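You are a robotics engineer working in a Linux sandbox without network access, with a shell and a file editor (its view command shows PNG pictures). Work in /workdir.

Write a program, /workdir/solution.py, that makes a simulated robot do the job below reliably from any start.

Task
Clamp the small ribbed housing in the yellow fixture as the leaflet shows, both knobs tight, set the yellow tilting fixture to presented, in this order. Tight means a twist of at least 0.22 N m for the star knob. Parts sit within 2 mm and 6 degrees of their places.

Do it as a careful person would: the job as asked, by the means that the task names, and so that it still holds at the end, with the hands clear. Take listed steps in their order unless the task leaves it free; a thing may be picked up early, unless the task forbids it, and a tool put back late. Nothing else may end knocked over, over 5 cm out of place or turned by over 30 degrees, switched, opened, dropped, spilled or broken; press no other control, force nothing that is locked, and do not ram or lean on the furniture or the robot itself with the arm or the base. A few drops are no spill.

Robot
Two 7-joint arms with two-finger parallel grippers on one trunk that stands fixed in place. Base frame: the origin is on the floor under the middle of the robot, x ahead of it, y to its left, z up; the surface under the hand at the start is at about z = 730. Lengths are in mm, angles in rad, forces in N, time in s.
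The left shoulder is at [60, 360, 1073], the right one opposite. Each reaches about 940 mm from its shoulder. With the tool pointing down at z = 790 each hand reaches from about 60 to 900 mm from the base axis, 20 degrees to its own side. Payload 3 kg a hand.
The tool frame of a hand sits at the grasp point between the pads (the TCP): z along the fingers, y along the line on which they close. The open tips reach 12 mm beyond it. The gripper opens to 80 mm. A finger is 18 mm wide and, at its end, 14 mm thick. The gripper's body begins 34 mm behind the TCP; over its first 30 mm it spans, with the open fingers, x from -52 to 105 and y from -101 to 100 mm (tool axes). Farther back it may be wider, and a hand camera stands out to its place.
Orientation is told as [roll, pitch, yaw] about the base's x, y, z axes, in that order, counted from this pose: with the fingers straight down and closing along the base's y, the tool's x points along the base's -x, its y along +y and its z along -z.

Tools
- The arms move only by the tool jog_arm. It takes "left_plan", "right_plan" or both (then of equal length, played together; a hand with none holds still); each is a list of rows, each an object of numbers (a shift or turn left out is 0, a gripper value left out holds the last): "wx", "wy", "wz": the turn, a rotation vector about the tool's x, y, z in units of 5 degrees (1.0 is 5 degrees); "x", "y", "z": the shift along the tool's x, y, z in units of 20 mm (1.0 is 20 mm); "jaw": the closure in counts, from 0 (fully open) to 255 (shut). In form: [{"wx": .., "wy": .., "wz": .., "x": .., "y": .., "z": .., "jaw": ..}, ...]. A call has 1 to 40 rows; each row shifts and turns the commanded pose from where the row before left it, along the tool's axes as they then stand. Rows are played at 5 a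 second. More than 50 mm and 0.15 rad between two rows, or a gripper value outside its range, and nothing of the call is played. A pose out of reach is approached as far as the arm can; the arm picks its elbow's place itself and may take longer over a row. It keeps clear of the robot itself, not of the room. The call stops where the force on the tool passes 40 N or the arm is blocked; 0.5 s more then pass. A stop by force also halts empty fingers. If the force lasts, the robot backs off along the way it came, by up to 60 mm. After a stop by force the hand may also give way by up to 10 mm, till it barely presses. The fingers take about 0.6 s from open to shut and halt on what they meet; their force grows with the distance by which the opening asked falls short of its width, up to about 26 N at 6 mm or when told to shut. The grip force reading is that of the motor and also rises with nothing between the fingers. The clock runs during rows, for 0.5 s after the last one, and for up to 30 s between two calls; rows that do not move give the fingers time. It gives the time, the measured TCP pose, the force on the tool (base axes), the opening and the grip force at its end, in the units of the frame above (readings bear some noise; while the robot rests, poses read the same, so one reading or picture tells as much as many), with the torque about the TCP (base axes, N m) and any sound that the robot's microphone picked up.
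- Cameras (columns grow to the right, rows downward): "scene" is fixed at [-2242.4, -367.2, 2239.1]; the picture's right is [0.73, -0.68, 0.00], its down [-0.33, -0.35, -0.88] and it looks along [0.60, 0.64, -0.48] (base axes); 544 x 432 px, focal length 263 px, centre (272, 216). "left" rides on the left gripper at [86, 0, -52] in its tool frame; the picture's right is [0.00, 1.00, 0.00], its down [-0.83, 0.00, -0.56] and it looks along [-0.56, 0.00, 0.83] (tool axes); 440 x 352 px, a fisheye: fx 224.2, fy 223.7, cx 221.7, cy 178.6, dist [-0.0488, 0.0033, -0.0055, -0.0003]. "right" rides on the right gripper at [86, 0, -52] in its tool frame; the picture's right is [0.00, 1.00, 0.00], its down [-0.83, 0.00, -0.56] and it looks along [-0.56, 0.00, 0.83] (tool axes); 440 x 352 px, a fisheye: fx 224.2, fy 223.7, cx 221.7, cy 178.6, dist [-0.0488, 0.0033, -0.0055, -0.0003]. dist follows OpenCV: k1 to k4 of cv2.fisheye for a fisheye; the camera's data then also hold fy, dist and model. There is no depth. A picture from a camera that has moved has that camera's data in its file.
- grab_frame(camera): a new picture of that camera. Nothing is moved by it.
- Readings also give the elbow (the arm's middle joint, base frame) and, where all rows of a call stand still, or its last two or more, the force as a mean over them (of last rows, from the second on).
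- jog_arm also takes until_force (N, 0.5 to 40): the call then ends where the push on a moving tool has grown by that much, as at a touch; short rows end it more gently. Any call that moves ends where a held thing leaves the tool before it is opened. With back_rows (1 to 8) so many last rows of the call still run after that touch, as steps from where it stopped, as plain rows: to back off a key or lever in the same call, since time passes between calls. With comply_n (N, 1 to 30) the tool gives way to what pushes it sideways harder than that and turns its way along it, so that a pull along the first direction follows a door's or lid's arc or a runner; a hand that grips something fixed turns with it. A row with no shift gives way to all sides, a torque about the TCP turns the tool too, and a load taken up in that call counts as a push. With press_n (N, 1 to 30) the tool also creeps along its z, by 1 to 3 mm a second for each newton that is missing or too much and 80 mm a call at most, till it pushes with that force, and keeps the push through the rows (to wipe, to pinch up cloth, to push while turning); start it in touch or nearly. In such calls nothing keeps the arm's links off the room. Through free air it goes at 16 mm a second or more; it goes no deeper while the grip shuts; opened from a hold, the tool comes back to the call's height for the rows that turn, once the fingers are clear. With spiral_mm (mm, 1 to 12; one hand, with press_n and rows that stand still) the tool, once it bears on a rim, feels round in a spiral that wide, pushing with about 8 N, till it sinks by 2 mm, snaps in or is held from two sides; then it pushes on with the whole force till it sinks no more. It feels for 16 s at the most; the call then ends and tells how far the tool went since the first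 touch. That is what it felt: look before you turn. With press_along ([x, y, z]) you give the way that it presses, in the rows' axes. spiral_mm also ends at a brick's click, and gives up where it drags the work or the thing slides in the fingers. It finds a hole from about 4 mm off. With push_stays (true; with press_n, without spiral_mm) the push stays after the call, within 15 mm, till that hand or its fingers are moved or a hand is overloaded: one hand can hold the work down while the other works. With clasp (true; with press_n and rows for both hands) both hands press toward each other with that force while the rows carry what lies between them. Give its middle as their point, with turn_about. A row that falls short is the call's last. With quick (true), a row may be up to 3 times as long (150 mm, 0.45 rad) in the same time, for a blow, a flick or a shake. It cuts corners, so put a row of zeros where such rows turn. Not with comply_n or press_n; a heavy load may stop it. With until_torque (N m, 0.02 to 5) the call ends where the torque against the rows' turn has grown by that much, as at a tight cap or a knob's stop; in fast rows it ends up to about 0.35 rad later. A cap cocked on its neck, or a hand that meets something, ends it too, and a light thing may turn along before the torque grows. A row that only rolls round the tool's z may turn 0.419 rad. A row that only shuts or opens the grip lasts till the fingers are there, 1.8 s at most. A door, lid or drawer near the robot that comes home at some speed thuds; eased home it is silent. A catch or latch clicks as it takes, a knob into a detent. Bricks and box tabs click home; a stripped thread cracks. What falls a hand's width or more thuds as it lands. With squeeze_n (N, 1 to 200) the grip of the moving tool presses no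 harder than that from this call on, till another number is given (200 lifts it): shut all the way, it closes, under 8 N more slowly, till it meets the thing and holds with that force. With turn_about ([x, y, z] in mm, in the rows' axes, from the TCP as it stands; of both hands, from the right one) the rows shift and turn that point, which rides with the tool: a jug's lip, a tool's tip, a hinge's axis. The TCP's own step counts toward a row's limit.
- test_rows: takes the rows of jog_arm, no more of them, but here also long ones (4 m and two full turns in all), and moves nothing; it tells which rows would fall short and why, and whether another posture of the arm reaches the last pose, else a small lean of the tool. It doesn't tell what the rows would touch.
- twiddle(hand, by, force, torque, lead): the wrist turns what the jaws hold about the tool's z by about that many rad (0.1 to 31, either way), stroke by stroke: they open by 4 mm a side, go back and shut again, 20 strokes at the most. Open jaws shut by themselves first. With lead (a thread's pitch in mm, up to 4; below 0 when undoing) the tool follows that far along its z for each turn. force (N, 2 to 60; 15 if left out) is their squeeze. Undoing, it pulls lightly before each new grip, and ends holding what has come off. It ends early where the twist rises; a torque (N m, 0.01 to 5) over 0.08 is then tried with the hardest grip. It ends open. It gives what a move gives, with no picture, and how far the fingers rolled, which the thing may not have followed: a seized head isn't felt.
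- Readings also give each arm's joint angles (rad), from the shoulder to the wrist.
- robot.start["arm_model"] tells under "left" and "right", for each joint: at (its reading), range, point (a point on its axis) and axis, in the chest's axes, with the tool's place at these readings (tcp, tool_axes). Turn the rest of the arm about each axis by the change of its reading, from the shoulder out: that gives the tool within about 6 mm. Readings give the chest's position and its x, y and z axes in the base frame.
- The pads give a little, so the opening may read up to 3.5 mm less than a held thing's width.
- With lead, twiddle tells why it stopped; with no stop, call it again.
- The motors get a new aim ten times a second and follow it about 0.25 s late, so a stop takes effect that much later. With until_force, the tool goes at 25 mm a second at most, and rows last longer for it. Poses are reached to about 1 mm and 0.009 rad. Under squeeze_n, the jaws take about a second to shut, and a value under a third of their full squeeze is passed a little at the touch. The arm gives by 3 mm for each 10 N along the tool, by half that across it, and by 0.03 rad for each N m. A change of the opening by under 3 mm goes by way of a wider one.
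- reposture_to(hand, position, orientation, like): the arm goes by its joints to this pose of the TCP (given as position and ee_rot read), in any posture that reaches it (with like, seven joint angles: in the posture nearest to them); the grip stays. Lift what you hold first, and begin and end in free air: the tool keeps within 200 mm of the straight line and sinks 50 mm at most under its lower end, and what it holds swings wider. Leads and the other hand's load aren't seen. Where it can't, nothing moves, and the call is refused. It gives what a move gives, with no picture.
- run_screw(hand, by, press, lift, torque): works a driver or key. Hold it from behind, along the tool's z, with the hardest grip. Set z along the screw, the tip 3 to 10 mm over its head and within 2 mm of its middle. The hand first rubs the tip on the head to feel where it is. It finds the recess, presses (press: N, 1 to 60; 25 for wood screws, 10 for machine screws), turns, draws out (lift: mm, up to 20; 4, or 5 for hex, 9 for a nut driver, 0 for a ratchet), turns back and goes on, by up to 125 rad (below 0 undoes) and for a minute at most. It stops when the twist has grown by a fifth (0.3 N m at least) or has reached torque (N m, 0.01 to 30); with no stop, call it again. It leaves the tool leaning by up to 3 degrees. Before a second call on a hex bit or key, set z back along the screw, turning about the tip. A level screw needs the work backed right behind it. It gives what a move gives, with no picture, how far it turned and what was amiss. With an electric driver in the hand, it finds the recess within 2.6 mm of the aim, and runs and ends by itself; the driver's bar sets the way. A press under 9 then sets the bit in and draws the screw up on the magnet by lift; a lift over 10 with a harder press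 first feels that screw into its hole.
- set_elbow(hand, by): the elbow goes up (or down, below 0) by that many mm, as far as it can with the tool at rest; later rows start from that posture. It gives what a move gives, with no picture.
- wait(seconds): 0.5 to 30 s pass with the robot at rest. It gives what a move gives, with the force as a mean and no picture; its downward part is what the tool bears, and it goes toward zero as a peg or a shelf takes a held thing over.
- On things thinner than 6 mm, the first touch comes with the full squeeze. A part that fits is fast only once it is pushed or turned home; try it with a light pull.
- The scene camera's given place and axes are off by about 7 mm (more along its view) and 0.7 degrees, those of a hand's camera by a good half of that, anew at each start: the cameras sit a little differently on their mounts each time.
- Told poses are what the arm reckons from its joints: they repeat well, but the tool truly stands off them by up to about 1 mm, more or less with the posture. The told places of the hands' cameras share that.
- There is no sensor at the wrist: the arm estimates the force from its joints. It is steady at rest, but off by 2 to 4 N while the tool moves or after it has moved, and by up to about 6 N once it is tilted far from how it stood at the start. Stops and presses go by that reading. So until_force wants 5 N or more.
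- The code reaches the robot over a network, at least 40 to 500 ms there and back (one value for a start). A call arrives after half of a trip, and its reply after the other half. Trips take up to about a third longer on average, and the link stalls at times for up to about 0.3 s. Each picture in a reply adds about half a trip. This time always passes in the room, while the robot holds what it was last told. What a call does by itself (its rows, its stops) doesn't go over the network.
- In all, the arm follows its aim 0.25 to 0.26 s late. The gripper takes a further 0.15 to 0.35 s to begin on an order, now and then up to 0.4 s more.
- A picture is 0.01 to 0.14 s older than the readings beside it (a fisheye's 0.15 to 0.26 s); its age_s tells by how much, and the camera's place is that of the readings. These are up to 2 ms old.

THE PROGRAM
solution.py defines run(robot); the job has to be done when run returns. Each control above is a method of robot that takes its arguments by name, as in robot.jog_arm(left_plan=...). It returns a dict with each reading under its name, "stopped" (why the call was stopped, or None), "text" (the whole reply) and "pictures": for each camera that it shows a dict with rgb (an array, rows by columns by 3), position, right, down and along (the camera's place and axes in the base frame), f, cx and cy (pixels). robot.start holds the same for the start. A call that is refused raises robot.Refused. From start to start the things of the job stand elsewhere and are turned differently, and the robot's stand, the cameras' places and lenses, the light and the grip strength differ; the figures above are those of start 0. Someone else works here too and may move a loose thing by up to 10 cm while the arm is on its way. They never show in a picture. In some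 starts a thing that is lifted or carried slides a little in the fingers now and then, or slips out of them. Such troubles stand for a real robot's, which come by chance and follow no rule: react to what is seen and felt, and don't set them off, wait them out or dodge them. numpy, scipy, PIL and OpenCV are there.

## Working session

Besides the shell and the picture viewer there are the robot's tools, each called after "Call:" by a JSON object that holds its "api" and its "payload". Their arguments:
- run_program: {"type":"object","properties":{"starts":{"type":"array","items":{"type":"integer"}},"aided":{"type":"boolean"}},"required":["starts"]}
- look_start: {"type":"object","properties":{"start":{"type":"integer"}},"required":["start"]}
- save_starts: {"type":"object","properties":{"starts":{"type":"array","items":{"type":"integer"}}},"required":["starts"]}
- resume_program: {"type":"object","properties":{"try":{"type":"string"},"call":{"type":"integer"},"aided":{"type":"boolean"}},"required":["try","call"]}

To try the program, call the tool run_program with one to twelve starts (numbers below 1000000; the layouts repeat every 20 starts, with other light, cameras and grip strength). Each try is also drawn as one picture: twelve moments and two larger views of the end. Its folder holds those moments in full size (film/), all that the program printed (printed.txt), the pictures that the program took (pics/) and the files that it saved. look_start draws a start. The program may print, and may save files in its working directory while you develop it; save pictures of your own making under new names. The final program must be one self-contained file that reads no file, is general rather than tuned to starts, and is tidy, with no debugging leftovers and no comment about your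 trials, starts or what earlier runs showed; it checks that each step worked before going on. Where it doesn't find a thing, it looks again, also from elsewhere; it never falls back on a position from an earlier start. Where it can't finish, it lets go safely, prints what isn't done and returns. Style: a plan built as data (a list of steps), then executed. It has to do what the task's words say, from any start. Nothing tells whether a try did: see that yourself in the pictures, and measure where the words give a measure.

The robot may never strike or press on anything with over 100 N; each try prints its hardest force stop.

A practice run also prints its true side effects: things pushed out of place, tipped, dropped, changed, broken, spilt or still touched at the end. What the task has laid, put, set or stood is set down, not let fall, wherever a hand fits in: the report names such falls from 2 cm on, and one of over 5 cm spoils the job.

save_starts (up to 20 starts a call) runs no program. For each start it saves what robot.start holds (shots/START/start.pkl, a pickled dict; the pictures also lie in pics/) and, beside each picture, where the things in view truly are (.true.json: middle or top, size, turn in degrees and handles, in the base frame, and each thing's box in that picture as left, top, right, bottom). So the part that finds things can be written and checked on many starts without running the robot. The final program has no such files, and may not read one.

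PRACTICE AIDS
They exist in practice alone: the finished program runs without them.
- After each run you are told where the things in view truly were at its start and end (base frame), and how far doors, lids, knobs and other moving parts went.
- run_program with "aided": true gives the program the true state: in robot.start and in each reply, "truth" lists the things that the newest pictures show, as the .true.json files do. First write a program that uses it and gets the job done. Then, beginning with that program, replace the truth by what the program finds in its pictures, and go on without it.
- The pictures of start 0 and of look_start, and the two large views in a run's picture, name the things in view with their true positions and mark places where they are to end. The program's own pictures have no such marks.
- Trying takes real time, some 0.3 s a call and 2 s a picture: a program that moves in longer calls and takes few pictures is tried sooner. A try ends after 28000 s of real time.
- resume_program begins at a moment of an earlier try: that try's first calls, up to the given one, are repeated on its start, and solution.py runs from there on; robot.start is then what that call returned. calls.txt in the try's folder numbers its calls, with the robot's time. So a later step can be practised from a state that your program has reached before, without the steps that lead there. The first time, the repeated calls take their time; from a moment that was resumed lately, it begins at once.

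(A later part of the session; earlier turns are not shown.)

```bash
cd /workdir/dev/src; cat 30_view.py 40_find.py
```

```text
# ---------------------------------------------------------------- pictures

def edge_directions(colours):
    """For each cell, the direction of its edge as a doubled angle; shorter for a faint edge."""
    smooth = cv2.GaussianBlur(np.sqrt(np.maximum(colours, 0)), (0, 0), 0.6)
    dx, dy = np.gradient(smooth, axis=(0, 1))
    xx, yy, xy = (dx * dx).mean(-1), (dy * dy).mean(-1), (dx * dy).mean(-1)
    return np.stack([xx - yy, 2 * xy], axis=-1) / (xx + yy + 0.015 ** 2)[..., None]


class View:
    """One picture of a hand's fisheye camera."""

    def __init__(self, picture, arm, width):
        self.arm, self.width = arm, width
        self.focal = np.array([picture["f"], picture["fy"]], float)
        self.centre = np.array([picture["cx"], picture["cy"]], float) - 0.5
        self.distortion = np.r_[np.asarray(picture["dist"], float)[::-1], 1.0]
        axes = np.array([picture["right"], picture["down"], picture["along"]], float).T
        self.told = frame(picture["position"], Rotation.from_matrix(axes).as_rotvec(degrees=True))
        self.tool = self.told @ inverse(CAMERA)
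        self.hand = placed(palm() + fingers(width), self.tool)
        rgb = cv2.GaussianBlur(np.asarray(picture["rgb"], np.float32), (0, 0), 0.7)
        self.size = np.array(rgb.shape[1::-1])
        table_grey = np.median(rgb[40:200:4, 90:350:4].reshape(-1, 3), axis=0)
        self.rgb = rgb / max(table_grey.mean(), 20.0)
        self.directions = cv2.GaussianBlur(edge_directions(self.rgb), (0, 0), 2.0)

    @property
    def camera(self):
        return self.told @ self.arm.mount

    def pixels(self, local):
        """Where points given in the camera's axes appear."""
        off_axis = np.hypot(local[..., 0], local[..., 1]) + 1e-9
        angle = np.minimum(np.arctan2(off_axis, local[..., 2]), 1.3)
        bent = angle * np.polyval(self.distortion, angle ** 2)
        return local[..., :2] * (bent / off_axis)[..., None] * self.focal + self.centre

    def project(self, points):
        return self.pixels(apply(inverse(self.camera), points))

    def shows(self, points, blockers=(), border=4):
        """Which points are in the picture and hidden by neither the hand nor a blocker."""
        pixels = self.project(points)
        seen = np.all((pixels > border) & (pixels < self.size - 1 - border), axis=-1)
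        seen &= np.linalg.norm(pixels - self.centre, axis=-1) < IMAGE_CIRCLE - border
        eye = self.camera[:3, 3]
        for box in itertools.chain(self.hand, blockers):
            seen[seen] = ~box.hides(eye, points[seen])
        return seen

    def colours(self, pixels):
        pixels = pixels.astype(np.float32)
        return cv2.remap(self.rgb, pixels[..., 0], pixels[..., 1], cv2.INTER_LINEAR,
                         borderMode=cv2.BORDER_REPLICATE)

    def facing(self, edges, pose, blockers=()):
        """Those edges of a model at a pose that this picture can show."""
        toward = unit(apply(inverse(pose), self.camera[:3, 3]) - edges.points)
        cap, wall = np.sum(edges.cap * toward, axis=1) > 0.1, np.sum(edges.wall * toward, axis=1) > 0
        edges = edges[np.where(edges.tint.any(axis=1), cap ^ wall, cap | wall)]
        return edges[self.shows(apply(pose, edges.points), blockers)]

    def agreement(self, edges, poses):
        """How well a model's edges run along the picture's, for many poses in the camera's axes."""
        turns, shifts = poses[:, :3, :3].transpose(0, 2, 1), poses[:, None, :3, 3]
        here, ahead = (self.pixels(points @ turns + shifts)
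                       for points in (edges.points, edges.points + 0.3 * edges.along))
        right, down = np.moveaxis(unit(ahead - here), -1, 0)
        seen = cv2.remap(self.directions, here.astype(np.float32), None, cv2.INTER_LINEAR)
        return np.sum(seen[..., 0] * (right ** 2 - down ** 2) - seen[..., 1] * 2 * right * down, 1)

    def trace(self, edges, to_camera):
        """The edges' pixels and their unit normals in the picture, which point inward."""
        here = self.pixels(apply(to_camera, edges.points))
        along = unit(self.pixels(apply(to_camera, edges.points + 0.3 * edges.along)) - here)
        return here, along[:, ::-1] * [1, -1]

    def contrast(self, edges, here, inward, offsets):
        """How sharply the colour changes across each edge, at these offsets from it."""
        line = here[:, None] + offsets[:, None] * inward[:, None]
        across, along = 0.75 * inward[:, None], inward[:, None, ::-1] * [1, -1]
        ahead, behind = (sum(self.colours(line + sign * across + k * along) for k in (-1, 0, 1)) / 3
                         for sign in (1, -1))
        change = (ahead - behind) / np.sqrt((ahead + behind).mean(-1, keepdims=True) / 2 + 0.05)
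        tinted = np.maximum(np.sum(change * edges.tint[:, None], axis=-1), 0)
        plain = np.sqrt(np.mean(change ** 2, axis=-1))
        return np.where(edges.tint.any(axis=1)[:, None], tinted, plain)

    def find(self, edges, to_camera, reach):
        """For each edge the nearby pixel that matches best, its normal, and a weight."""
        here, inward = self.trace(edges, to_camera)
        offsets = np.arange(-reach - 0.5, reach + 0.6, 0.5)
        strength = self.contrast(edges, here, inward, offsets)
        before, at, after = strength[:, :-2], strength[:, 1:-1], strength[:, 2:]
        merit = np.where((at > before) & (at >= after), at / (at + 4 * FAINT), 0)
        merit = merit * np.exp(-(offsets[1:-1] / reach) ** 2)
        best = np.arange(len(edges)), merit.argmax(axis=1)
        bend = np.maximum(2 * at[best] - before[best] - after[best], 1e-9)
        offset = offsets[1:-1][best[1]] + np.clip((after - before)[best] / bend / 4, -0.3, 0.3)
        weight = (merit[best] > 0) * at[best] ** 2 / (at[best] ** 2 + FAINT ** 2)
        return here + offset[:, None] * inward, inward, weight


Fit = namedtuple("Fit", "values support count")
PLAINLY_SEEN = 0.4


def fit_edges(sights, to_camera, spread, reaches=(6, 4, 3, 2, 2), start=None):
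    """Adjust parameters till a model's edges lie on those in the pictures.

    `sights` pairs views with the edges that they show; `to_camera(values, view)` gives the
    model's pose in a view's camera; `spread` tells how far each value may be from zero.
    The result's support is the share of the edges that were found where they belong.
    """
    spread = np.asarray(spread, float)
    values = np.zeros(len(spread)) if start is None else np.array(start, float)
    sights = [(view, edges) for view, edges in sights if len(edges)]
    if not sights:
        return Fit(values, 0.0, 0)
    for reach in reaches:
        found = [view.find(edges, to_camera(values, view), reach) for view, edges in sights]
        target, inward, weight = (np.concatenate(column) for column in zip(*found))

        def misses(trial):
            pixels = [view.pixels(apply(to_camera(trial, view), edges.points))
                      for view, edges in sights]
            return np.sum((np.concatenate(pixels) - target) * inward, axis=1)

        miss = misses(values)
        slope = np.stack([(misses(values + step) - miss) / 0.02
                          for step in 0.02 * np.eye(len(values))], axis=1)
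        change = np.zeros(len(values))
        for _ in range(6):
            trust = weight / (1 + ((miss + slope @ change) / (0.25 * reach)) ** 2) ** 2
            change = -np.linalg.solve(slope.T * trust @ slope + np.diag(spread ** -2.0),
                                      slope.T * trust @ miss + values / spread ** 2)
        values = values + change
    support = np.mean(weight * np.exp(-(misses(values) / 0.8) ** 2))
    return Fit(values, support, len(weight))


# ---------------------------------------------------------------- finding things

class Chart:
    """A level grid on which several pictures are redrawn as if seen from straight above."""

    def __init__(self, x, y, cell):
        self.cell = cell
        self.xs, self.ys = np.arange(*x, cell), np.arange(*y, cell)

    @classmethod
    def around(cls, place, reach, cell):
        return cls(*((middle - reach, middle + reach) for middle in place[:2, 3]), cell)

    def points(self, z):
        return np.stack(np.broadcast_arrays(self.xs[:, None], self.ys, z), axis=-1)

    def blend(self, views, z, feature, blockers=()):
        """The mean of a feature of the pictures at a height; nearer views count more."""
        points, total, weights = self.points(z), 0.0, 0.0
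        for view in views:
            seen = cv2.erode(view.shows(points, blockers).astype(np.uint8), np.ones((3, 3)))
            ray = view.camera[:3, 3] - points
            weight = seen * (ray[..., 2] / np.sum(ray ** 2, axis=-1)) ** 4
            total = total + weight[..., None] * feature(view.colours(view.project(points)))
            weights = weights + weight
        return (total / np.maximum(weights, 1e-30)[..., None]).astype(np.float32), weights > 0

    def peaks(self, field, stencil, yaws, count, spacing):
        """The best places (score, x, y, yaw) of a stencil, given by yaw as points and weights."""
        scores = []
        for yaw in yaws:
            points, weights = stencil(yaw)
            cells = np.round(points[:, :2] / self.cell).astype(int)
            reach = np.abs(cells).max(axis=0)
            kernel = np.zeros((*(2 * reach + 1), field.shape[2]), np.float32)
            np.add.at(kernel, tuple((cells + reach).T), weights)
            scores.append(sum(cv2.filter2D(field[..., c], -1, kernel[..., c],
                                           borderType=cv2.BORDER_CONSTANT)
                              for c in range(field.shape[2])))
        best, which = np.max(scores, axis=0), np.argmax(scores, axis=0)
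        found = []
        for _ in range(count):
            i, j = np.unravel_index(best.argmax(), best.shape)
            found.append((best[i, j], self.xs[i], self.ys[j], yaws[which[i, j]]))
            best[np.hypot(self.xs[:, None] - self.xs[i], self.ys - self.ys[j]) < spacing] = -np.inf
        return found


def patches(*areas):
    """A stencil from rectangles (x, y, weight); each adds its mean times its weight."""
    grids = [Chart(x, y, 1.5).points(0).reshape(-1, 3) for x, y, _ in areas]
    weights = np.concatenate([np.full(len(grid), area[2] / len(grid))
                              for grid, area in zip(grids, areas)])
    return lambda yaw: (apply(flat(0, 0, 0, yaw), np.vstack(grids)), weights[:, None])


def yellowness(colours):
    share = (colours @ YELLOW) / (colours.mean(axis=-1) + 0.1)
    return np.clip((share[..., None] - 0.2) / 0.25, 0, 1)


def brightness(colours):
    return np.log(colours[..., :1] + 0.05)


def spot_fixture(views):
    """The fixture's rough pose, from its yellow plate, or None."""
    chart = Chart((200, 1000), (-700, 700), 4.0)
    field, _ = chart.blend(views, TABLE + PLATE_TOP, yellowness)
    plate = patches(((-52, 52), (-120, 120), 1), ((-76, -56), (-120, 120), -0.5),
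                    ((56, 76), (-120, 120), -0.25), ((-50, -25), (124, 144), -0.125),
                    ((-50, -25), (-144, -124), -0.125))
    score, x, y, yaw = chart.peaks(field, plate, np.arange(-45, 46, 3), 1, 0)[0]
    return flat(x, y, TABLE, yaw) if score > 0.4 else None


def fit_cameras(views, fixture):
    """How one arm's camera sits on its mount, and where the fixture is, from views of it."""
    def fitted(pose):
        mount = np.eye(4)
        for _ in range(2):
            blockers = placed(FIXTURE_BLOCKERS, pose)
            sights = [(view, view.facing(FIXTURE_EDGES, pose, blockers)) for view in views]
            fit = fit_edges(
                sights, lambda v, view: inverse(view.told @ nudge(v)) @ pose @ flat(*v[6:]),
                (4, 4, 4, 0.5, 0.5, 0.5, 10, 10, 0.5, 3), (12, 9, 6, 4, 3, 2, 2),
                np.r_[mount[:3, 3], turn_of(mount), np.zeros(4)])
            mount, found = nudge(fit.values), pose @ flat(*fit.values[6:])
            pose = flat(*found[:2, 3], TABLE, yaw_of(found))
        return mount, found, fit.support

    guesses = [flat(*(fixture[:2, 3] + shift), TABLE, yaw_of(fixture))
               for shift in ((0, 0), (6, 6), (-6, 6), (6, -6), (-6, -6))]
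    return max(map(fitted, guesses), key=lambda result: result[2])


def fit_on_table(views, edges, pose, blockers, spread, reaches, within=np.eye(4)):
    """Shift and turn a thing on the table till it fits the pictures. Returns pose and fit."""
    def moved(values):
        return flat(*(pose[:3, 3] + [*values[:2], 0]), values[2]) @ frame(turn=turn_of(pose))

    sights = [(view, view.facing(edges, pose @ within, blockers)) for view in views]
    fit = fit_edges(sights, lambda values, view: inverse(view.camera) @ moved(values) @ within,
                    spread, reaches)
    return moved(fit.values), fit


def spot_leaflets(views, fixture):
    """The poses of the leaflets, from the feet of their bright faces."""
    chart = Chart((450, 1120), (-1000, 700), 4.0)
    blockers = fixture_boxes(fixture)
    field, seen = chart.blend(views, TABLE, brightness, blockers)
    table = np.median(field[seen & (np.linalg.norm(chart.points(TABLE) - fixture[:3, 3], axis=-1) < 280)])
    field = np.clip((field - table - 0.15) / 0.12, -1, 1) * seen[..., None]
    width = LEAFLET_HALF_WIDTH
    foot = patches(((2, 24), (-width, width), 0.25), ((24, 120), (-width, width), 0.25),
                   ((-24, -2), (-width, width), -0.4),
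                   ((2, 24), (width, width + 50), -0.05), ((2, 24), (-width - 50, -width), -0.05))
    found = []
    for score, x, y, yaw in chart.peaks(field, foot, np.arange(-30, 31, 2), 3, 1.8 * width):
        pose, fit = fit_on_table(views, LEAFLET_EDGES, flat(x, y, TABLE, yaw), blockers, (10, 20, 2),
                                 (12, 9, 6, 4, 3), LEAFLET_FACE)
        if score > 0.58:
            found.append(pose)
    return found


def outline_stencil(edges):
    def stencil(yaw):
        turn = flat(0, 0, 0, yaw)
        along = apply(turn, edges.along)
        weights = np.c_[along[:, 1] ** 2 - along[:, 0] ** 2, -2 * along[:, 0] * along[:, 1]]
        return apply(turn, edges.points), weights / len(edges)
    return stencil


def has_its_colour(view, kind, pose):
    """Whether the top of what lies at a pose has a kind's colour, as against the table round it."""
    top, table = (np.median(view.colours(view.project(apply(pose, points))[None])[0], axis=0)
                  for points in (kind.touches, [(*point, 0) for point in circle(0, 0, 45)]))
    ratio = top / np.maximum(table, 0.01)
    shade, yellow = ratio.mean(), ratio @ YELLOW / max(ratio.mean(), 0.01)
    return all(low < value < high for value, (low, high) in zip((shade, yellow), kind.look[1:]))


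def spot_parts(views, kind, chart, blockers):
    """The parts of a kind that lie on the table in these pictures, the clearest first."""
    heights = kind.edges.points[:, 2]
    field, _ = chart.blend(views, TABLE + heights.max(), edge_directions, blockers)
    stencil = outline_stencil(kind.edges[heights == heights.max()])
    found = []
    for score, x, y, yaw in chart.peaks(field, stencil, np.arange(0, kind.period, 6), 5, 30):
        pose = flat(x, y, TABLE, yaw)
        showing = [view for view in views if view.shows(raised(pose, kind.height)[None, :3, 3], blockers)[0]]
        nearest = sorted(showing, key=lambda view: apart(view.camera, pose)[0])[:3]
        if score > kind.look.score and any(has_its_colour(view, kind, pose) for view in nearest):
            close = apart(nearest[0].camera, pose)[0] < 240
            pose, _ = fit_on_table(nearest, kind.edges, pose, blockers + placed(kind.walls, pose),
                                   (2, 2, 4), (6, 4, 3, 2, 2) if close else (3, 2, 2))
            found.append(Thing(kind, pose))
    return found


def strangers(views, chart, fixture, known, size):
    """Points round the fixture where the pictures show something of a size that is not known."""
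    def edginess(colours):
        return np.linalg.norm(edge_directions(colours), axis=-1, keepdims=True) ** 4

    grown = [Box(*((-half, half) for half in box.half + 6), pose=box.middle) for box in known]
    field, _ = chart.blend(views, TABLE, edginess, grown)
    field[WORK_ZONE.at(fixture).distance(chart.points(TABLE)) > 0] = 0
    window = patches(*(((-half, half), (-half, half), half / size / 3)
                       for half in (0.75 * size, size, 1.25 * size)))
    return [np.array([x, y, TABLE]) for score, x, y, _ in chart.peaks(field, window, [0], 3, 2 * size)
            if score > 0.05]


def fit_part(views, kind, pose, blockers):
    """A part's pose on the table, and how much of it the pictures bear out beyond chance."""
    for reaches in ((6, 4, 3), (3, 2, 2)):
        pose, fit = fit_on_table(views, kind.edges, pose, blockers + placed(kind.walls, pose),
                                 (3, 3, 5), reaches)
    return pose, fit


def identify(views, name, spot, blockers):
    """The part of a name that lies at a spot, whichever way up, or None."""
    found = []
    for kind in (kind for kind in KINDS if kind.name == name):
        radius = radius_of(kind)
        reach = 3 * round(4 + radius / 6)
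        shifts = np.array([frame(point) for point in
                           Chart(*[(-reach, reach + 1)] * 2, 3.0).points(0).reshape(-1, 3)])
        guesses = []
        for yaw in np.arange(0, kind.period, 240 / radius):
            pose, scores = flat(*spot, yaw), np.zeros(len(shifts))
            for view in views:
                edges = view.facing(kind.edges[::3], pose, blockers + placed(kind.walls, pose))
                if len(edges):
                    scores += view.agreement(edges, inverse(view.camera) @ shifts @ pose)
            guesses.append((scores.max(), shifts[scores.argmax()] @ pose))
        for _, guess in sorted(guesses, key=lambda guess: guess[0])[-3:]:
            pose, fit = fit_part(views, kind, guess, blockers)
            if fit.support > PLAINLY_SEEN and any(has_its_colour(view, kind, pose) for view in views):
                found.append(((fit.support - 0.2) * fit.count, Thing(kind, pose)))
    return max(found, key=lambda entry: entry[0], default=(0, None))[1]


def fit_near(view, edges, pose, blockers, spread, reaches=(6, 4, 3, 2, 2)):
    """Move a model a little, in its own axes, till it fits a picture. Returns pose and fit."""
    camera = inverse(view.camera)
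    fit = fit_edges([(view, view.facing(edges, pose, blockers))],
                    lambda values, _: camera @ pose @ nudge(values), spread, reaches)
    return pose @ nudge(fit.values), fit


def tilt_seen(views, fixture):
    """By how many degrees the fixture's plate is tilted."""
    def fitted(guess):
        sights = [(view, view.facing(PLATE_EDGES, fixture @ tilted(guess))) for view in views]
        fit = fit_edges(sights, lambda v, view: inverse(view.camera) @ fixture @ tilted(guess + v[0]) @ frame(v[1:]),
                        (4, 1, 1, 0.5))
        return fit.support, guess + fit.values[0]

    return max(map(fitted, np.arange(0, LEVER_TRAVEL + 1, 5)))[1]


SLIDES = np.array([(x, y, z, 0, pitch, 0) for x in np.arange(-12, 12.1, 1.5) for y in (-1, 0, 1)
                   for z in np.arange(-3, 15.1, 1.5) for pitch in (-4, 0, 4)])
SLIDE_POSES = np.array([nudge(slide) for slide in SLIDES])


def fit_in_hand(view, kind, held):
    """A held part's pose in the tool's frame, and its fit; it may have slid since it was `held`.

    One picture tells depth poorly, so the part keeps its depth unless it has plainly moved.
    """
    camera = inverse(CAMERA @ view.arm.mount)
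    spin = 15 if kind.name == KNOB.name else 2

    def shown(values):
        pose = view.tool @ nudge(values) @ held
        return view.facing(kind.edges, pose, placed(kind.walls, pose))

    def fitted(values, spread):
        for reaches in ((6, 4, 3), (3, 2, 2)):
            fit = fit_edges([(view, shown(values))], lambda v, _: camera @ nudge(v) @ held,
                            spread, reaches, values)
            values = fit.values
        return fit

    scores = view.agreement(shown(np.zeros(6)), camera @ SLIDE_POSES @ held)
    slid = []
    for _ in range(4):
        slide = SLIDES[scores.argmax()]
        slid.append(fitted(slide, (6, 1.5, 6, 1.5, 2, spin)))
        scores[np.linalg.norm((SLIDES - slide) * [1, 1, 1, 0, 0.5, 0], axis=1) < 3.5] = -np.inf
    fit = max(slid, key=lambda fit: fit.support * fit.count)
    kept = fitted(np.zeros(6), (2, 1.5, 0.1, 1, 0.7, spin))
    if abs(kept.values[0]) < 3 and kept.support * kept.count > 0.85 * fit.support * fit.count:
        fit = kept
    return nudge(fit.values) @ held, fit
```

```bash
cd /workdir/dev/src; cat 50_arm.py 60_grasp.py
```

```text
# ---------------------------------------------------------------- the arms

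SHOULDERS = {"left": (60.0, 360.0, 1073.0), "right": (60.0, -360.0, 1073.0)}
TWIST_RANGE = {"left": (-209.0, 119.0), "right": (-119.0, 209.0)}
WRIST_REACH, FLANGE_DEPTH, WRIST_OFFSET = 714.0, 207.0, 88.0
UPPER_ARM, FOREARM, FOREARM_CRANK = 326.6, 392.8, 12.1
# Balls round the forearm: how far back from the wrist, how far toward the other arm, and radius.
FOREARM_BALLS = np.array([(0, 0, 65), (0, 85, 62), (75, 80, 55), (150, 55, 60), (220, 0, 70)])
TWIST_MARGIN = 14.0
TOUCH = 8.0
CRAMPED, FAR = 7.0, 50.0


def tool_at(x, y, z, yaw=0.0, pitch=0.0):
    """A pose of the tool. With yaw and pitch zero it points down, the camera toward -x."""
    return flat(x, y, z, yaw) @ frame(turn=(0, pitch, 0)) @ POINTING_DOWN


def row_between(a, b):
    step = inverse(a) @ b
    values = np.r_[step[:3, 3] / 20, turn_of(step) / 5]
    return dict(zip(("x", "y", "z", "wx", "wy", "wz"), map(float, values)))


def jaw_row(width):
    return {"jaw": int(np.clip(round(255 * (1 - width / FULLY_OPEN)), 0, 255))}


class Arm:
    """One arm: its reach, its pose as far as it is known, and its calls to the robot."""

    def __init__(self, robot, side):
        self.robot, self.side = robot, side
        self.shoulder = np.array(SHOULDERS[side])
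        self.mount = np.eye(4)
        self.bias = np.zeros(3)
        self.reading = dict(robot.start)
        self.shunned = []
        self.pose = self.measured()

    def read(self, name):
        return np.array(self.reading[f"{self.side}_{name}"], float)

    @property
    def width(self):
        return float(self.read("gripper_width"))

    def measured(self):
        turn = Rotation.from_euler("xyz", self.read("ee_rot")).as_rotvec(degrees=True)
        return frame(self.read("position") + self.bias, turn) @ POINTING_DOWN

    def wrist(self, pose):
        """The wrist's place, and how far the last joint is turned, for poses of the tool."""
        x, y, z, tip = np.moveaxis(np.asarray(pose)[..., :3, :], -1, 0)
        flange = tip - FLANGE_DEPTH * z
        a, b = (np.sum((self.shoulder - flange) * axis, axis=-1) for axis in (x, y))
        inward = unit(a[..., None] * x + b[..., None] * y)
        middle = np.mean(TWIST_RANGE[self.side])
        return flange + WRIST_OFFSET * inward, middle + wrapped(np.degrees(np.arctan2(b, a)) - middle)

    def forearm(self, poses):
        """The centres of the forearm's balls for poses of the tool, with the elbow up."""
        wrist, z = self.wrist(poses)[0], poses[:, :3, 2]
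        for _ in range(2):
            span = np.linalg.norm(self.shoulder - wrist, axis=1, keepdims=True)
            line = (self.shoulder - wrist) / span
            cosine = (span ** 2 + FOREARM ** 2 - UPPER_ARM ** 2) / (2 * span * FOREARM)
            rise = np.arccos(np.clip(cosine, -1, 1)) + math.radians(FOREARM_CRANK)
            back = line * np.cos(rise) + unit(UP - line * line[:, 2:]) * np.sin(rise)
            across = unit(np.cross(back, z))
            wrist = poses[:, :3, 3] - FLANGE_DEPTH * z + WRIST_OFFSET * np.cross(z, across)
        axes = np.stack([back, np.sign(self.shoulder[1]) * across], axis=1)
        return wrist[:, None] + FOREARM_BALLS[:, :2] @ axes

    def stretch(self, pose):
        return np.linalg.norm(self.wrist(pose)[0] - self.shoulder, axis=-1)

    def reaches(self, pose, slack=0.0):
        low, high = TWIST_RANGE[self.side]
        twist, margin = self.wrist(pose)[1], TWIST_MARGIN - slack
        return ((self.stretch(pose) <= WRIST_REACH + slack / 3)
                & (twist >= low + margin) & (twist <= high - margin))

    def shuns(self, poses):
        """Which poses are close to one that the arm has failed to come to."""
        close = np.zeros(len(poses), bool)
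        for failed in self.shunned:
            close |= np.linalg.norm((poses - failed)[:, :3] * [50, 50, 50, 1], axis=(1, 2)) < 20
        return close

    def clearances(self, poses, balls, boxes):
        """For each pose of the tool, the least gap between the boxes and the forearm or the balls
        that the tool carries."""
        poses = np.asarray(poses)
        centres = balls[:, :3] @ poses[:, :3, :3].transpose(0, 2, 1) + poses[:, None, :3, 3]
        centres = np.concatenate([centres, self.forearm(poses)], axis=1)
        radii = np.r_[balls[:, 3], FOREARM_BALLS[:, 2]]
        least = np.full(len(poses), FAR)
        for box in boxes:
            near = np.linalg.norm(centres - box.middle[:3, 3], axis=-1) < (
                np.linalg.norm(box.half) + radii + least[:, None])
            gaps = np.full(near.shape, np.inf)
            gaps[near] = box.distance(centres[near])
            least = np.minimum(least, (gaps - radii).min(axis=1))
        return least

    def drawn_in(self, pose):
        """The pose, moved level toward the shoulder as far as the arm's length asks."""
        for _ in range(200):
            if self.stretch(pose) <= WRIST_REACH - 5:
                break
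            toward = (self.shoulder - self.wrist(pose)[0]) * [1, 1, 0]
            pose = shifted(pose, 3 * unit(toward))
        return pose

    def coordinates(self, pose):
        """Position, swing away from upright, and the yaw that the last joint's range allows."""
        axis = pose[:3, 2]
        swing = unit(np.cross(axis, UP)) * math.degrees(math.acos(np.clip(-axis[2], -1, 1)))
        yaw = yaw_of(frame(turn=-swing) @ pose @ POINTING_DOWN)
        wrist, twist = self.wrist(pose)
        about = math.degrees(math.atan2(*(wrist - self.shoulder)[1::-1])) + twist
        return np.r_[pose[:3, 3], swing, about + wrapped(yaw - about)]

    def path(self, poses, step=40.0, turn=7.0):
        """Poses from the first of these through the others, in small steps."""
        path = [poses[0]]
        for a, b in itertools.pairwise(map(self.coordinates, poses)):
            angle = np.linalg.norm((b - a)[3:6]) + abs((b - a)[6])
            count = math.ceil(max(np.linalg.norm((b - a)[:3]) / step, angle / turn) - 1e-3)
            for c in np.linspace(a, b, count + 1)[1:]:
                path.append(frame(c[:3], c[3:6]) @ tool_at(0, 0, 0, c[6]))
        return path

    def call(self, control, **arguments):
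        try:
            reply = getattr(self.robot, control)(**arguments)
        except self.robot.Refused as refusal:
            raise Trouble(f"the {self.side} arm refused a call: {refusal}") from refusal
        self.reading.update(reply)
        return reply

    def play(self, rows, **options):
        """Play rows. Returns why they were stopped, or None."""
        for first in range(0, len(rows), 40):
            plan = {f"{self.side}_plan": rows[first:first + 40]}
            stopped = self.call("jog_arm", **plan, **options)["stopped"]
            if stopped:
                self.pose = self.measured()
                if "left the tool" in stopped:
                    raise Slip(f"something slipped from the {self.side} hand")
                return stopped
        return None

    def glide(self, *poses, step=40.0, turn=7.0, **options):
        """Go straight through these poses. Returns why the move was stopped, or None."""
        path = self.path([self.pose, *poses], step, turn)
        if len(path) < 2:
            return None
        stopped = self.play([row_between(a, b) for a, b in itertools.pairwise(path)] + [{}], **options)
        if not stopped:
            distance, angle = apart(self.measured(), path[-1])
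            if distance > 8 or angle > 3:
                self.pose = self.measured()
                return f"it fell {distance:.0f} mm and {angle:.0f} degrees short"
            self.pose = path[-1]
        return stopped

    def go(self, *poses, **options):
        """Like glide, where nothing should be in the way; if something is, the arm backs off."""
        path = self.path([self.pose, *poses], 10.0, 2.0)
        stopped = self.glide(*poses, **options)
        if stopped:
            reached = np.argmin([sum(apart(pose, self.pose)) for pose in path])
            self.glide(path[max(reached - 5, 0)])
            raise Trouble(f"the {self.side} arm was stopped: {stopped}")

    def feel(self, goal, step=5.0):
        """Go gently toward a pose till something bears against the tool. Returns the distance left."""
        for _ in range(4):
            before = self.pose
            if not self.glide(goal, step=step, until_force=TOUCH) or apart(before, self.pose)[0] < 2:
                break
        return apart(self.pose, goal)[0]

    def slide_on(self, goal):
        """Lower a held part over its pin or stud; if it lands on the tip, feel round for the hole."""
        self.feel(raised(goal, -5), step=3)
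        if self.pose[2, 3] - goal[2, 3] > 3:
            self.play([{}] * 3, press_n=TOUCH, spiral_mm=4, press_along=(-self.pose[2, :3]).tolist())
            self.pose = self.measured()
        return self.pose[2, 3] - goal[2, 3] <= 3 and distance_between(self.pose, goal) < 4.5

    def raise_elbow(self):
        """The elbow drifts sideways as the arm moves; the clearances hold with it upright."""
        sideways = unit(np.cross(self.forearm(self.pose[None])[0, 0] - self.shoulder, UP))
        if abs((self.read("elbow") - self.shoulder) @ sideways) > 10:
            self.call("set_elbow", hand=self.side, by=300)

    def could_follow(self, poses):
        """Ask the robot whether the arm can go from here through these poses."""
        path = self.path([self.pose, *poses], 250.0, 45.0)
        rows = [row_between(a, b) for a, b in itertools.pairwise(path)][:40] or [{}]
        try:
            reply = self.robot.test_rows(**{f"{self.side}_plan": rows})
        except self.robot.Refused:
            return False
        return "short" not in reply["text"]

    def set_jaws(self, width):
        self.play([jaw_row(width), {}, {}])
        return self.width

    def roll(self, angle, rate, jaws=None, **options):
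        """Roll about the tool's z, advancing as a right-hand thread would; first set the jaws."""
        count = math.ceil(abs(angle) / rate - 1e-6)
        step = flat(0, 0, THREAD_PITCH * angle / 360 / max(count, 1), angle / max(count, 1))
        rows = [row_between(np.eye(4), step)] * count
        stopped = self.play(([] if jaws is None else [jaw_row(jaws), {}]) + rows + [{}], **options)
        if not stopped:
            self.pose = self.pose @ np.linalg.matrix_power(step, count)
        return stopped

    def look(self):
        """A new picture; the camera's place also tells the tool's pose best."""
        picture = self.call("grab_frame", camera=self.side)["pictures"][self.side]
        view = View(picture, self, self.width)
        self.pose = view.tool
        self.bias = self.pose[:3, 3] - self.read("position")
        return view


def viewpoints(arm, spot, boxes):
    """A few poses from which an arm's camera sees a spot on the table from different sides."""
    poses, sides = [], []
    for height, yaw in itertools.product((100, 140, 190, 250), range(0, 360, 20)):
        pose = arm.drawn_in(tool_at(*spot[:2], TABLE + height, yaw))
        eye = (pose @ CAMERA)[:3, 3]
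        side = unit((eye - spot)[:2])
        if (all(side @ other < 0.1 for other in sides) and arm.reaches(pose)
                and not any(box.hides(eye, spot + 15 * UP) for box in boxes)
                and arm.clearances([pose], hand_balls(FULLY_OPEN), boxes)[0] > 15):
            poses.append(pose)
            sides.append(side)
    return sorted(poses, key=lambda pose: arm.coordinates(pose)[6])


def table_up_to(height):
    return Box((200, 1400), (-1400, 1400), (TABLE - 300, TABLE + height))


# Ways up from a pose: straight, or drifting to one side by so much for each mm of height.
ASCENTS = [UP] + [(*point, 1.0) for drift in (0.2, 0.5) for point in circle(0, 0, drift)[::6]]


def route(arm, start, goal, balls, boxes):
    """Poses that lead from start to goal: up, across as low as is clear, and down. Or None."""
    across = boxes + [table_up_to(LOOSE_HEIGHT)]

    def clear(poses, things, gap):
        path = arm.path(poses, 10.0, 5.0)
        return (arm.reaches(path, slack=10.0)[1:-1].all()
                and arm.clearances(path, balls, things).min() >= gap)

    def top_of(pose, z, ascents, margin):
        height = z - pose[2, 3]
        tops = [arm.drawn_in(shifted(pose, height * np.array(way))) for way in ascents] if height > 0 else [pose]
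        gap = min(arm.clearances([pose], balls, boxes)[0] - 18 / margin, margin / 3)
        free = itertools.compress(tops, arm.clearances(tops, balls, across) >= margin)
        return next((top for top in free if clear([pose, top], boxes, gap)), None)

    heights = np.arange(min(start[2, 3], goal[2, 3]), TABLE + 440, 20.0)
    for (ascents, margin), z in itertools.product(((ASCENTS[:1], 12), (ASCENTS, 12), (ASCENTS, 5)), heights):
        first, last = top_of(start, z, ascents, margin), top_of(goal, z, ascents, margin)
        if first is not None and last is not None:
            middle = (arm.coordinates(first) + arm.coordinates(last)) / 2
            halfway = arm.drawn_in(frame(middle[:3], middle[3:6]) @ tool_at(0, 0, 0, middle[6]))
            if clear([first, halfway, last], across, margin):
                return [first, halfway, last, goal]
    return None


# ---------------------------------------------------------------- choosing grasps

# `held` is the part's pose in the tool's frame; `opening` is the jaws' width on the way in.
Grasp = namedtuple("Grasp", "cost arm thing grip held opening")
# A carry ends on the part's seat or, if not `seated`, on the table. If it has a `trail` of tool
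# poses, the part is not lifted but drawn along by a fingertip.
Carry = namedtuple("Carry", "cost grasp destination seated trail", defaults=[()])
PAD_MIDDLE = frame((0, 0, 5))
TILTS = (0, 5, -5, 10, -10, 15, -15, 20, -20, 25, -25, 30, -30, 37, -37, 45, -45)
LEAST_GAP, EASY_GAP, HOVER = 2.5, 9.0, 60.0
DETOUR_COST, DRAG_COST = 6.0, 14.0
DRAG_STEP, DRAG_PRESS = 8.0, 3.0


def tool_pose(grasp):
    return grasp.thing.pose @ inverse(grasp.held)


def approach_gaps(arm, poses, opening, boxes, own=()):
    """How much room the hand has on the upright way down to each pose; less if out of reach.

    Only the fingers may come near the table and the boxes in `own`.
    """
    beyond = np.maximum(arm.stretch(poses) - WRIST_REACH, 0)
    possible = arm.reaches(poses) & arm.reaches(raised(poses, HOVER)) & ~arm.shuns(poses)
    gaps = np.where(possible, EASY_GAP, -15 - beyond)
    checks = [(0, BODY_BALLS, [table_up_to(3), *own])]
    checks += [(height, hand_balls(opening), boxes) for height in np.linspace(0, HOVER, 4)]
    for height, balls, things in checks:
        possible = gaps >= LEAST_GAP
        gaps[possible] = np.minimum(gaps[possible],
                                    arm.clearances(raised(poses[possible], height), balls, things))
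    return gaps


def approach_costs(arm, poses, opening, boxes, own=()):
    """Zero for a pose that is easy to come to, infinite for one that is not possible."""
    gaps = approach_gaps(arm, poses, opening, boxes, own)
    strain = np.maximum(arm.stretch(poses) - WRIST_REACH + 24, 0) / 15
    crossing = np.maximum(-poses[:, 1, 3] / arm.shoulder[1], 0)
    return np.where(gaps >= LEAST_GAP, 0.15 * (EASY_GAP - gaps) ** 2 + strain + crossing, np.inf)


@functools.cache
def hold(grip_height, grip, tilt):
    """A part's pose in the tool's frame; the tool is tilted about the line on which it closes."""
    slant = math.radians(abs(tilt))
    height = max(grip_height, 2 + 7 * math.cos(slant) + 9 * math.sin(slant))
    return PAD_MIDDLE @ inverse(tool_at(grip.x, 0, height, grip.yaw, tilt))


def tilt_cost(tilt):
    """A tilt is a nuisance, the more so if it gives the camera a grazing view of the part."""
    return abs(tilt) / 10 + max(-tilt - 10, 0) / 6


def grasps(arms, thing, boxes, square=True):
    """The ways to take a thing from the table, the easiest first."""
    found, grips = [], [grip for grip in thing.kind.grips if grip.square == square]
    for arm, width in itertools.product(arms, sorted({grip.width for grip in grips})):
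        choices = [(grip, tilt) for grip in grips if grip.width == width for tilt in TILTS]
        holds = [hold(thing.kind.grip_height, *choice) for choice in choices]
        openings = [min(width + spare, FULLY_OPEN) for spare in (24, 13)]
        costs = np.array([approach_costs(arm, thing.pose @ inverse(holds), opening, boxes, boxes_of([thing]))
                          for opening in openings]) + [[0], [0.7]]
        found += [Grasp(cost.min() + tilt_cost(tilt), arm, thing, grip, held, openings[cost.argmin()])
                  for cost, held, (grip, tilt) in zip(costs.T, holds, choices) if cost.min() < np.inf]
    return sorted(found, key=lambda grasp: grasp.cost)


def release_width(width):
    return min(width + 16, FULLY_OPEN)


def carries(options, destinations, boxes, seated, count):
    """The easiest few ways to bring a thing to one of the destinations with one of the grasps."""
    found = []
    for grasp in options:
        if len(found) >= count and grasp.cost >= found[count - 1].cost:
            break
        poses = np.asarray(destinations) @ inverse(grasp.held)
        costs = (approach_costs(grasp.arm, poses, release_width(grasp.grip.width), boxes)
                 + np.abs(grasp.arm.wrist(poses)[1]) / 400)
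        if costs.min() < np.inf:
            found.append(Carry(grasp.cost + costs.min(), grasp, destinations[costs.argmin()], seated))
            found.sort(key=lambda carry: carry.cost)
    return found[:count]


def free_spots(arms, fixture, boxes):
    """Roomy places on the table before and beside the fixture, the nearest to both arms first."""
    spots = apply(fixture, Chart((-280, 41), (-320, 321), 40.0).points(0).reshape(-1, 3))
    room = np.min([box.distance(spots + 10 * UP) for box in boxes], axis=0)
    spots = spots[(room > 85) & (spots[:, 0] > 370)]
    return sorted(spots, key=lambda spot: max(np.linalg.norm(spot - arm.shoulder) for arm in arms))


def detours(arms, options, seats, fixture, boxes):
    """Ways to bring a thing to a place on the table from which it can go to its seat."""
    kind = options[0].thing.kind
    for spot in free_spots(arms, fixture, boxes)[:4]:
        stops = [flat(*spot, yaw) for yaw in range(0, kind.period, kind.period // 6)]
        stops = [stop @ flat(0, 0, 0, yaw) for stop in stops
                 if any(carry.cost < DETOUR_COST for carry in carries(
                     grasps(arms, Thing(kind, stop), boxes), seats, boxes, True, 1))
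                 for yaw in range(0, 360, kind.period)]
        found = carries(options, stops, boxes, False, 3) if stops else []
        if found:
            return [carry._replace(cost=carry.cost + DETOUR_COST) for carry in found]
    return []


def rightings(arms, thing, fixture, boxes):
    """Ways to set a fallen part down so that it can be righted or, failing that, in the open."""
    (turn, _, shove), found = thing.kind.righting, []
    options = grasps(arms, thing, boxes)
    for rest, extra in ((resting(thing.kind, frame(turn=turn)), 0), (np.eye(4), DETOUR_COST)):
        for yaw in range(0, 360, 180 if shove else 30):
            swept = boxes + [box for y, _ in shove[-1:]
                             for box in placed(boxes, frame(apply(flat(0, 0, 0, yaw), (0, -y, 0))))]
            stops = [flat(*spot, yaw) @ rest for spot in free_spots(arms, fixture, swept)[:3]]
            found += [carry._replace(cost=carry.cost + DETOUR_COST + extra)
                      for carry in (carries(options, stops, swept, False, 1) if stops else [])]
        if found:
            break
    return found


FINGERTIP = Grip(0, 0, 0, False)


def fingertip_on(point, slants):
    """Poses of the tool, slanted by (yaw, pitch, roll), with the shut fingers' lowest corner on a point."""
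    poses = np.tile(POINTING_DOWN, (len(slants), 1, 1))
    poses[:, :3, :3] = Rotation.from_euler("ZYX", slants, degrees=True).as_matrix() @ POINTING_DOWN[:3, :3]
    corners = list(itertools.product((9, -9), (14, -14), [12])) @ poses[:, :3, :3].transpose(0, 2, 1)
    poses[:, :3, 3] = point - corners[np.arange(len(poses)), corners[..., 2].argmin(axis=1)]
    return poses


def roomiest(arm, point, slants, boxes, own):
    """The indices of the slants that leave the hand most room over a point, and their gaps."""
    gaps = approach_gaps(arm, fingertip_on(point, slants), 0, boxes, own)
    gaps[np.abs(slants[:, 1:]).min(axis=1) < 6] = -np.inf
    best = np.argsort(-gaps, kind="stable")[:20]
    return best, gaps[best]


def scattered(slants, by):
    """Ten of each slant: itself and nine that differ a little."""
    noise = np.random.default_rng(0).normal(0, by, (len(slants), 10, 3))
    return (slants[:, None] + noise * (np.arange(10) > 0)[:, None]).reshape(-1, 3)


def ways_to_touch(arm, point, boxes, own):
    """Slants with which a fingertip can rest on a point, found by narrowing a random search."""
    slants = np.random.default_rng(0).uniform((-180, -45, -32), (180, 45, 32), (1500, 3))
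    for scatter in (8, 6, 4, 3, 2):
        slants = scattered(slants[roomiest(arm, point, slants, boxes, own)[0]], scatter)
    best, gaps = roomiest(arm, point, slants, boxes, own)
    return slants[best[gaps >= LEAST_GAP]], gaps[0]


def trail_of(arm, point, slants, heading, thing, boxes):
    """The longest run of poses in which the fingertip draws a thing along; the hand may pivot."""
    body = np.vstack([box.balls(5) for box in boxes_of([thing])])
    trails, shifts = slants[:, None], np.outer(np.arange(0, 240, DRAG_STEP), heading)
    for shift in shifts[1:]:
        slants = scattered(trails[:, -1], 1.5)
        own = placed(boxes_of([thing]), frame(shift))
        best, gaps = roomiest(arm, point + shift, slants, boxes, own)
        best = best[gaps >= LEAST_GAP]
        room = min((box.distance(body[:, :3] + shift) - body[:, 3]).min() for box in boxes)
        if not len(best) or room < 4:
            break
        trails = np.concatenate([trails[best // 10], slants[best, None]], axis=1)
    return fingertip_on(point + shifts[:trails.shape[1]], trails[0])


def drags(arms, thing, fixture, boxes):
    """Ways to draw a thing along the table with one fingertip, to where it can be gripped."""
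    kind, starts, trails = thing.kind, [], []
    for touch, arm in itertools.product(kind.touches, arms):
        point = apply(thing.pose, touch)
        slants, gap = ways_to_touch(arm, point, boxes, boxes_of([thing]))
        starts += [(gap, arm, point, slants)] if len(slants) else []
    starts.sort(key=lambda start: -start[0])
    for turn in range(0, 360, 30):
        heading = (fixture @ flat(0, 0, 0, turn))[:3, 0]
        # A knob topples unless it is touched behind its middle.
        usable = [start for start in starts
                  if kind.name != KNOB.name or (start[2] - thing.pose[:3, 3]) @ heading < -9]
        ways = [(trail_of(arm, point, slants, heading, thing, boxes), arm, heading)
                for _, arm, point, slants in usable[:2]]
        trails += sorted(ways, key=lambda way: len(way[0]))[-1:]
    found = []
    for steps, (trail, arm, heading) in itertools.product((3, 5, 8, 12, 16, 20, 25), trails):
        if steps < len(trail) and not any(carry.cost < DRAG_COST + 3 for carry in found):
            there = Thing(kind, shifted(thing.pose, steps * DRAG_STEP * heading))
            grasp = Grasp(0, arm, thing, FINGERTIP, inverse(trail[0]) @ thing.pose, 0)
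            found += [Carry(DRAG_COST + then.cost, grasp, there.pose, False, trail[:steps + 1])
                      for square in (True, False) for then in grasps(arms, there, boxes, square)[:1]]
    return found


def easiest_carry(arms, bench, seat):
    """The easiest way to bring a part to a seat or, failing that, to a better place. Or None."""
    seats = [bench.fixture @ flat(*seat.place, turn) for turn in seat.turns]

    def straight(thing, boxes):
        if thing.kind.righting:
            return []
        return carries(grasps(arms, thing, boxes), seats, boxes, True, 1)

    def by_detour(thing, boxes):
        if thing.kind.righting:
            return rightings(arms, thing, bench.fixture, boxes)
        rough = [grasp._replace(cost=grasp.cost + 1) for grasp in grasps(arms, thing, boxes, False)]
        options = sorted(grasps(arms, thing, boxes) + rough, key=lambda grasp: grasp.cost)
        return detours(arms, options, seats, bench.fixture, boxes) if options else []

    def by_drag(thing, boxes):
        return drags(arms, thing, bench.fixture, boxes)

    found = []
    for ways, worth in ((straight, 0), (by_detour, DETOUR_COST), (by_drag, DRAG_COST + 3)):
        for thing in bench.lying(seat.kind):
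            if not any(carry.cost < worth for carry in found):
                found += ways(thing, bench.boxes(without=thing))
    return min(found, key=lambda carry: carry.cost, default=None)
```

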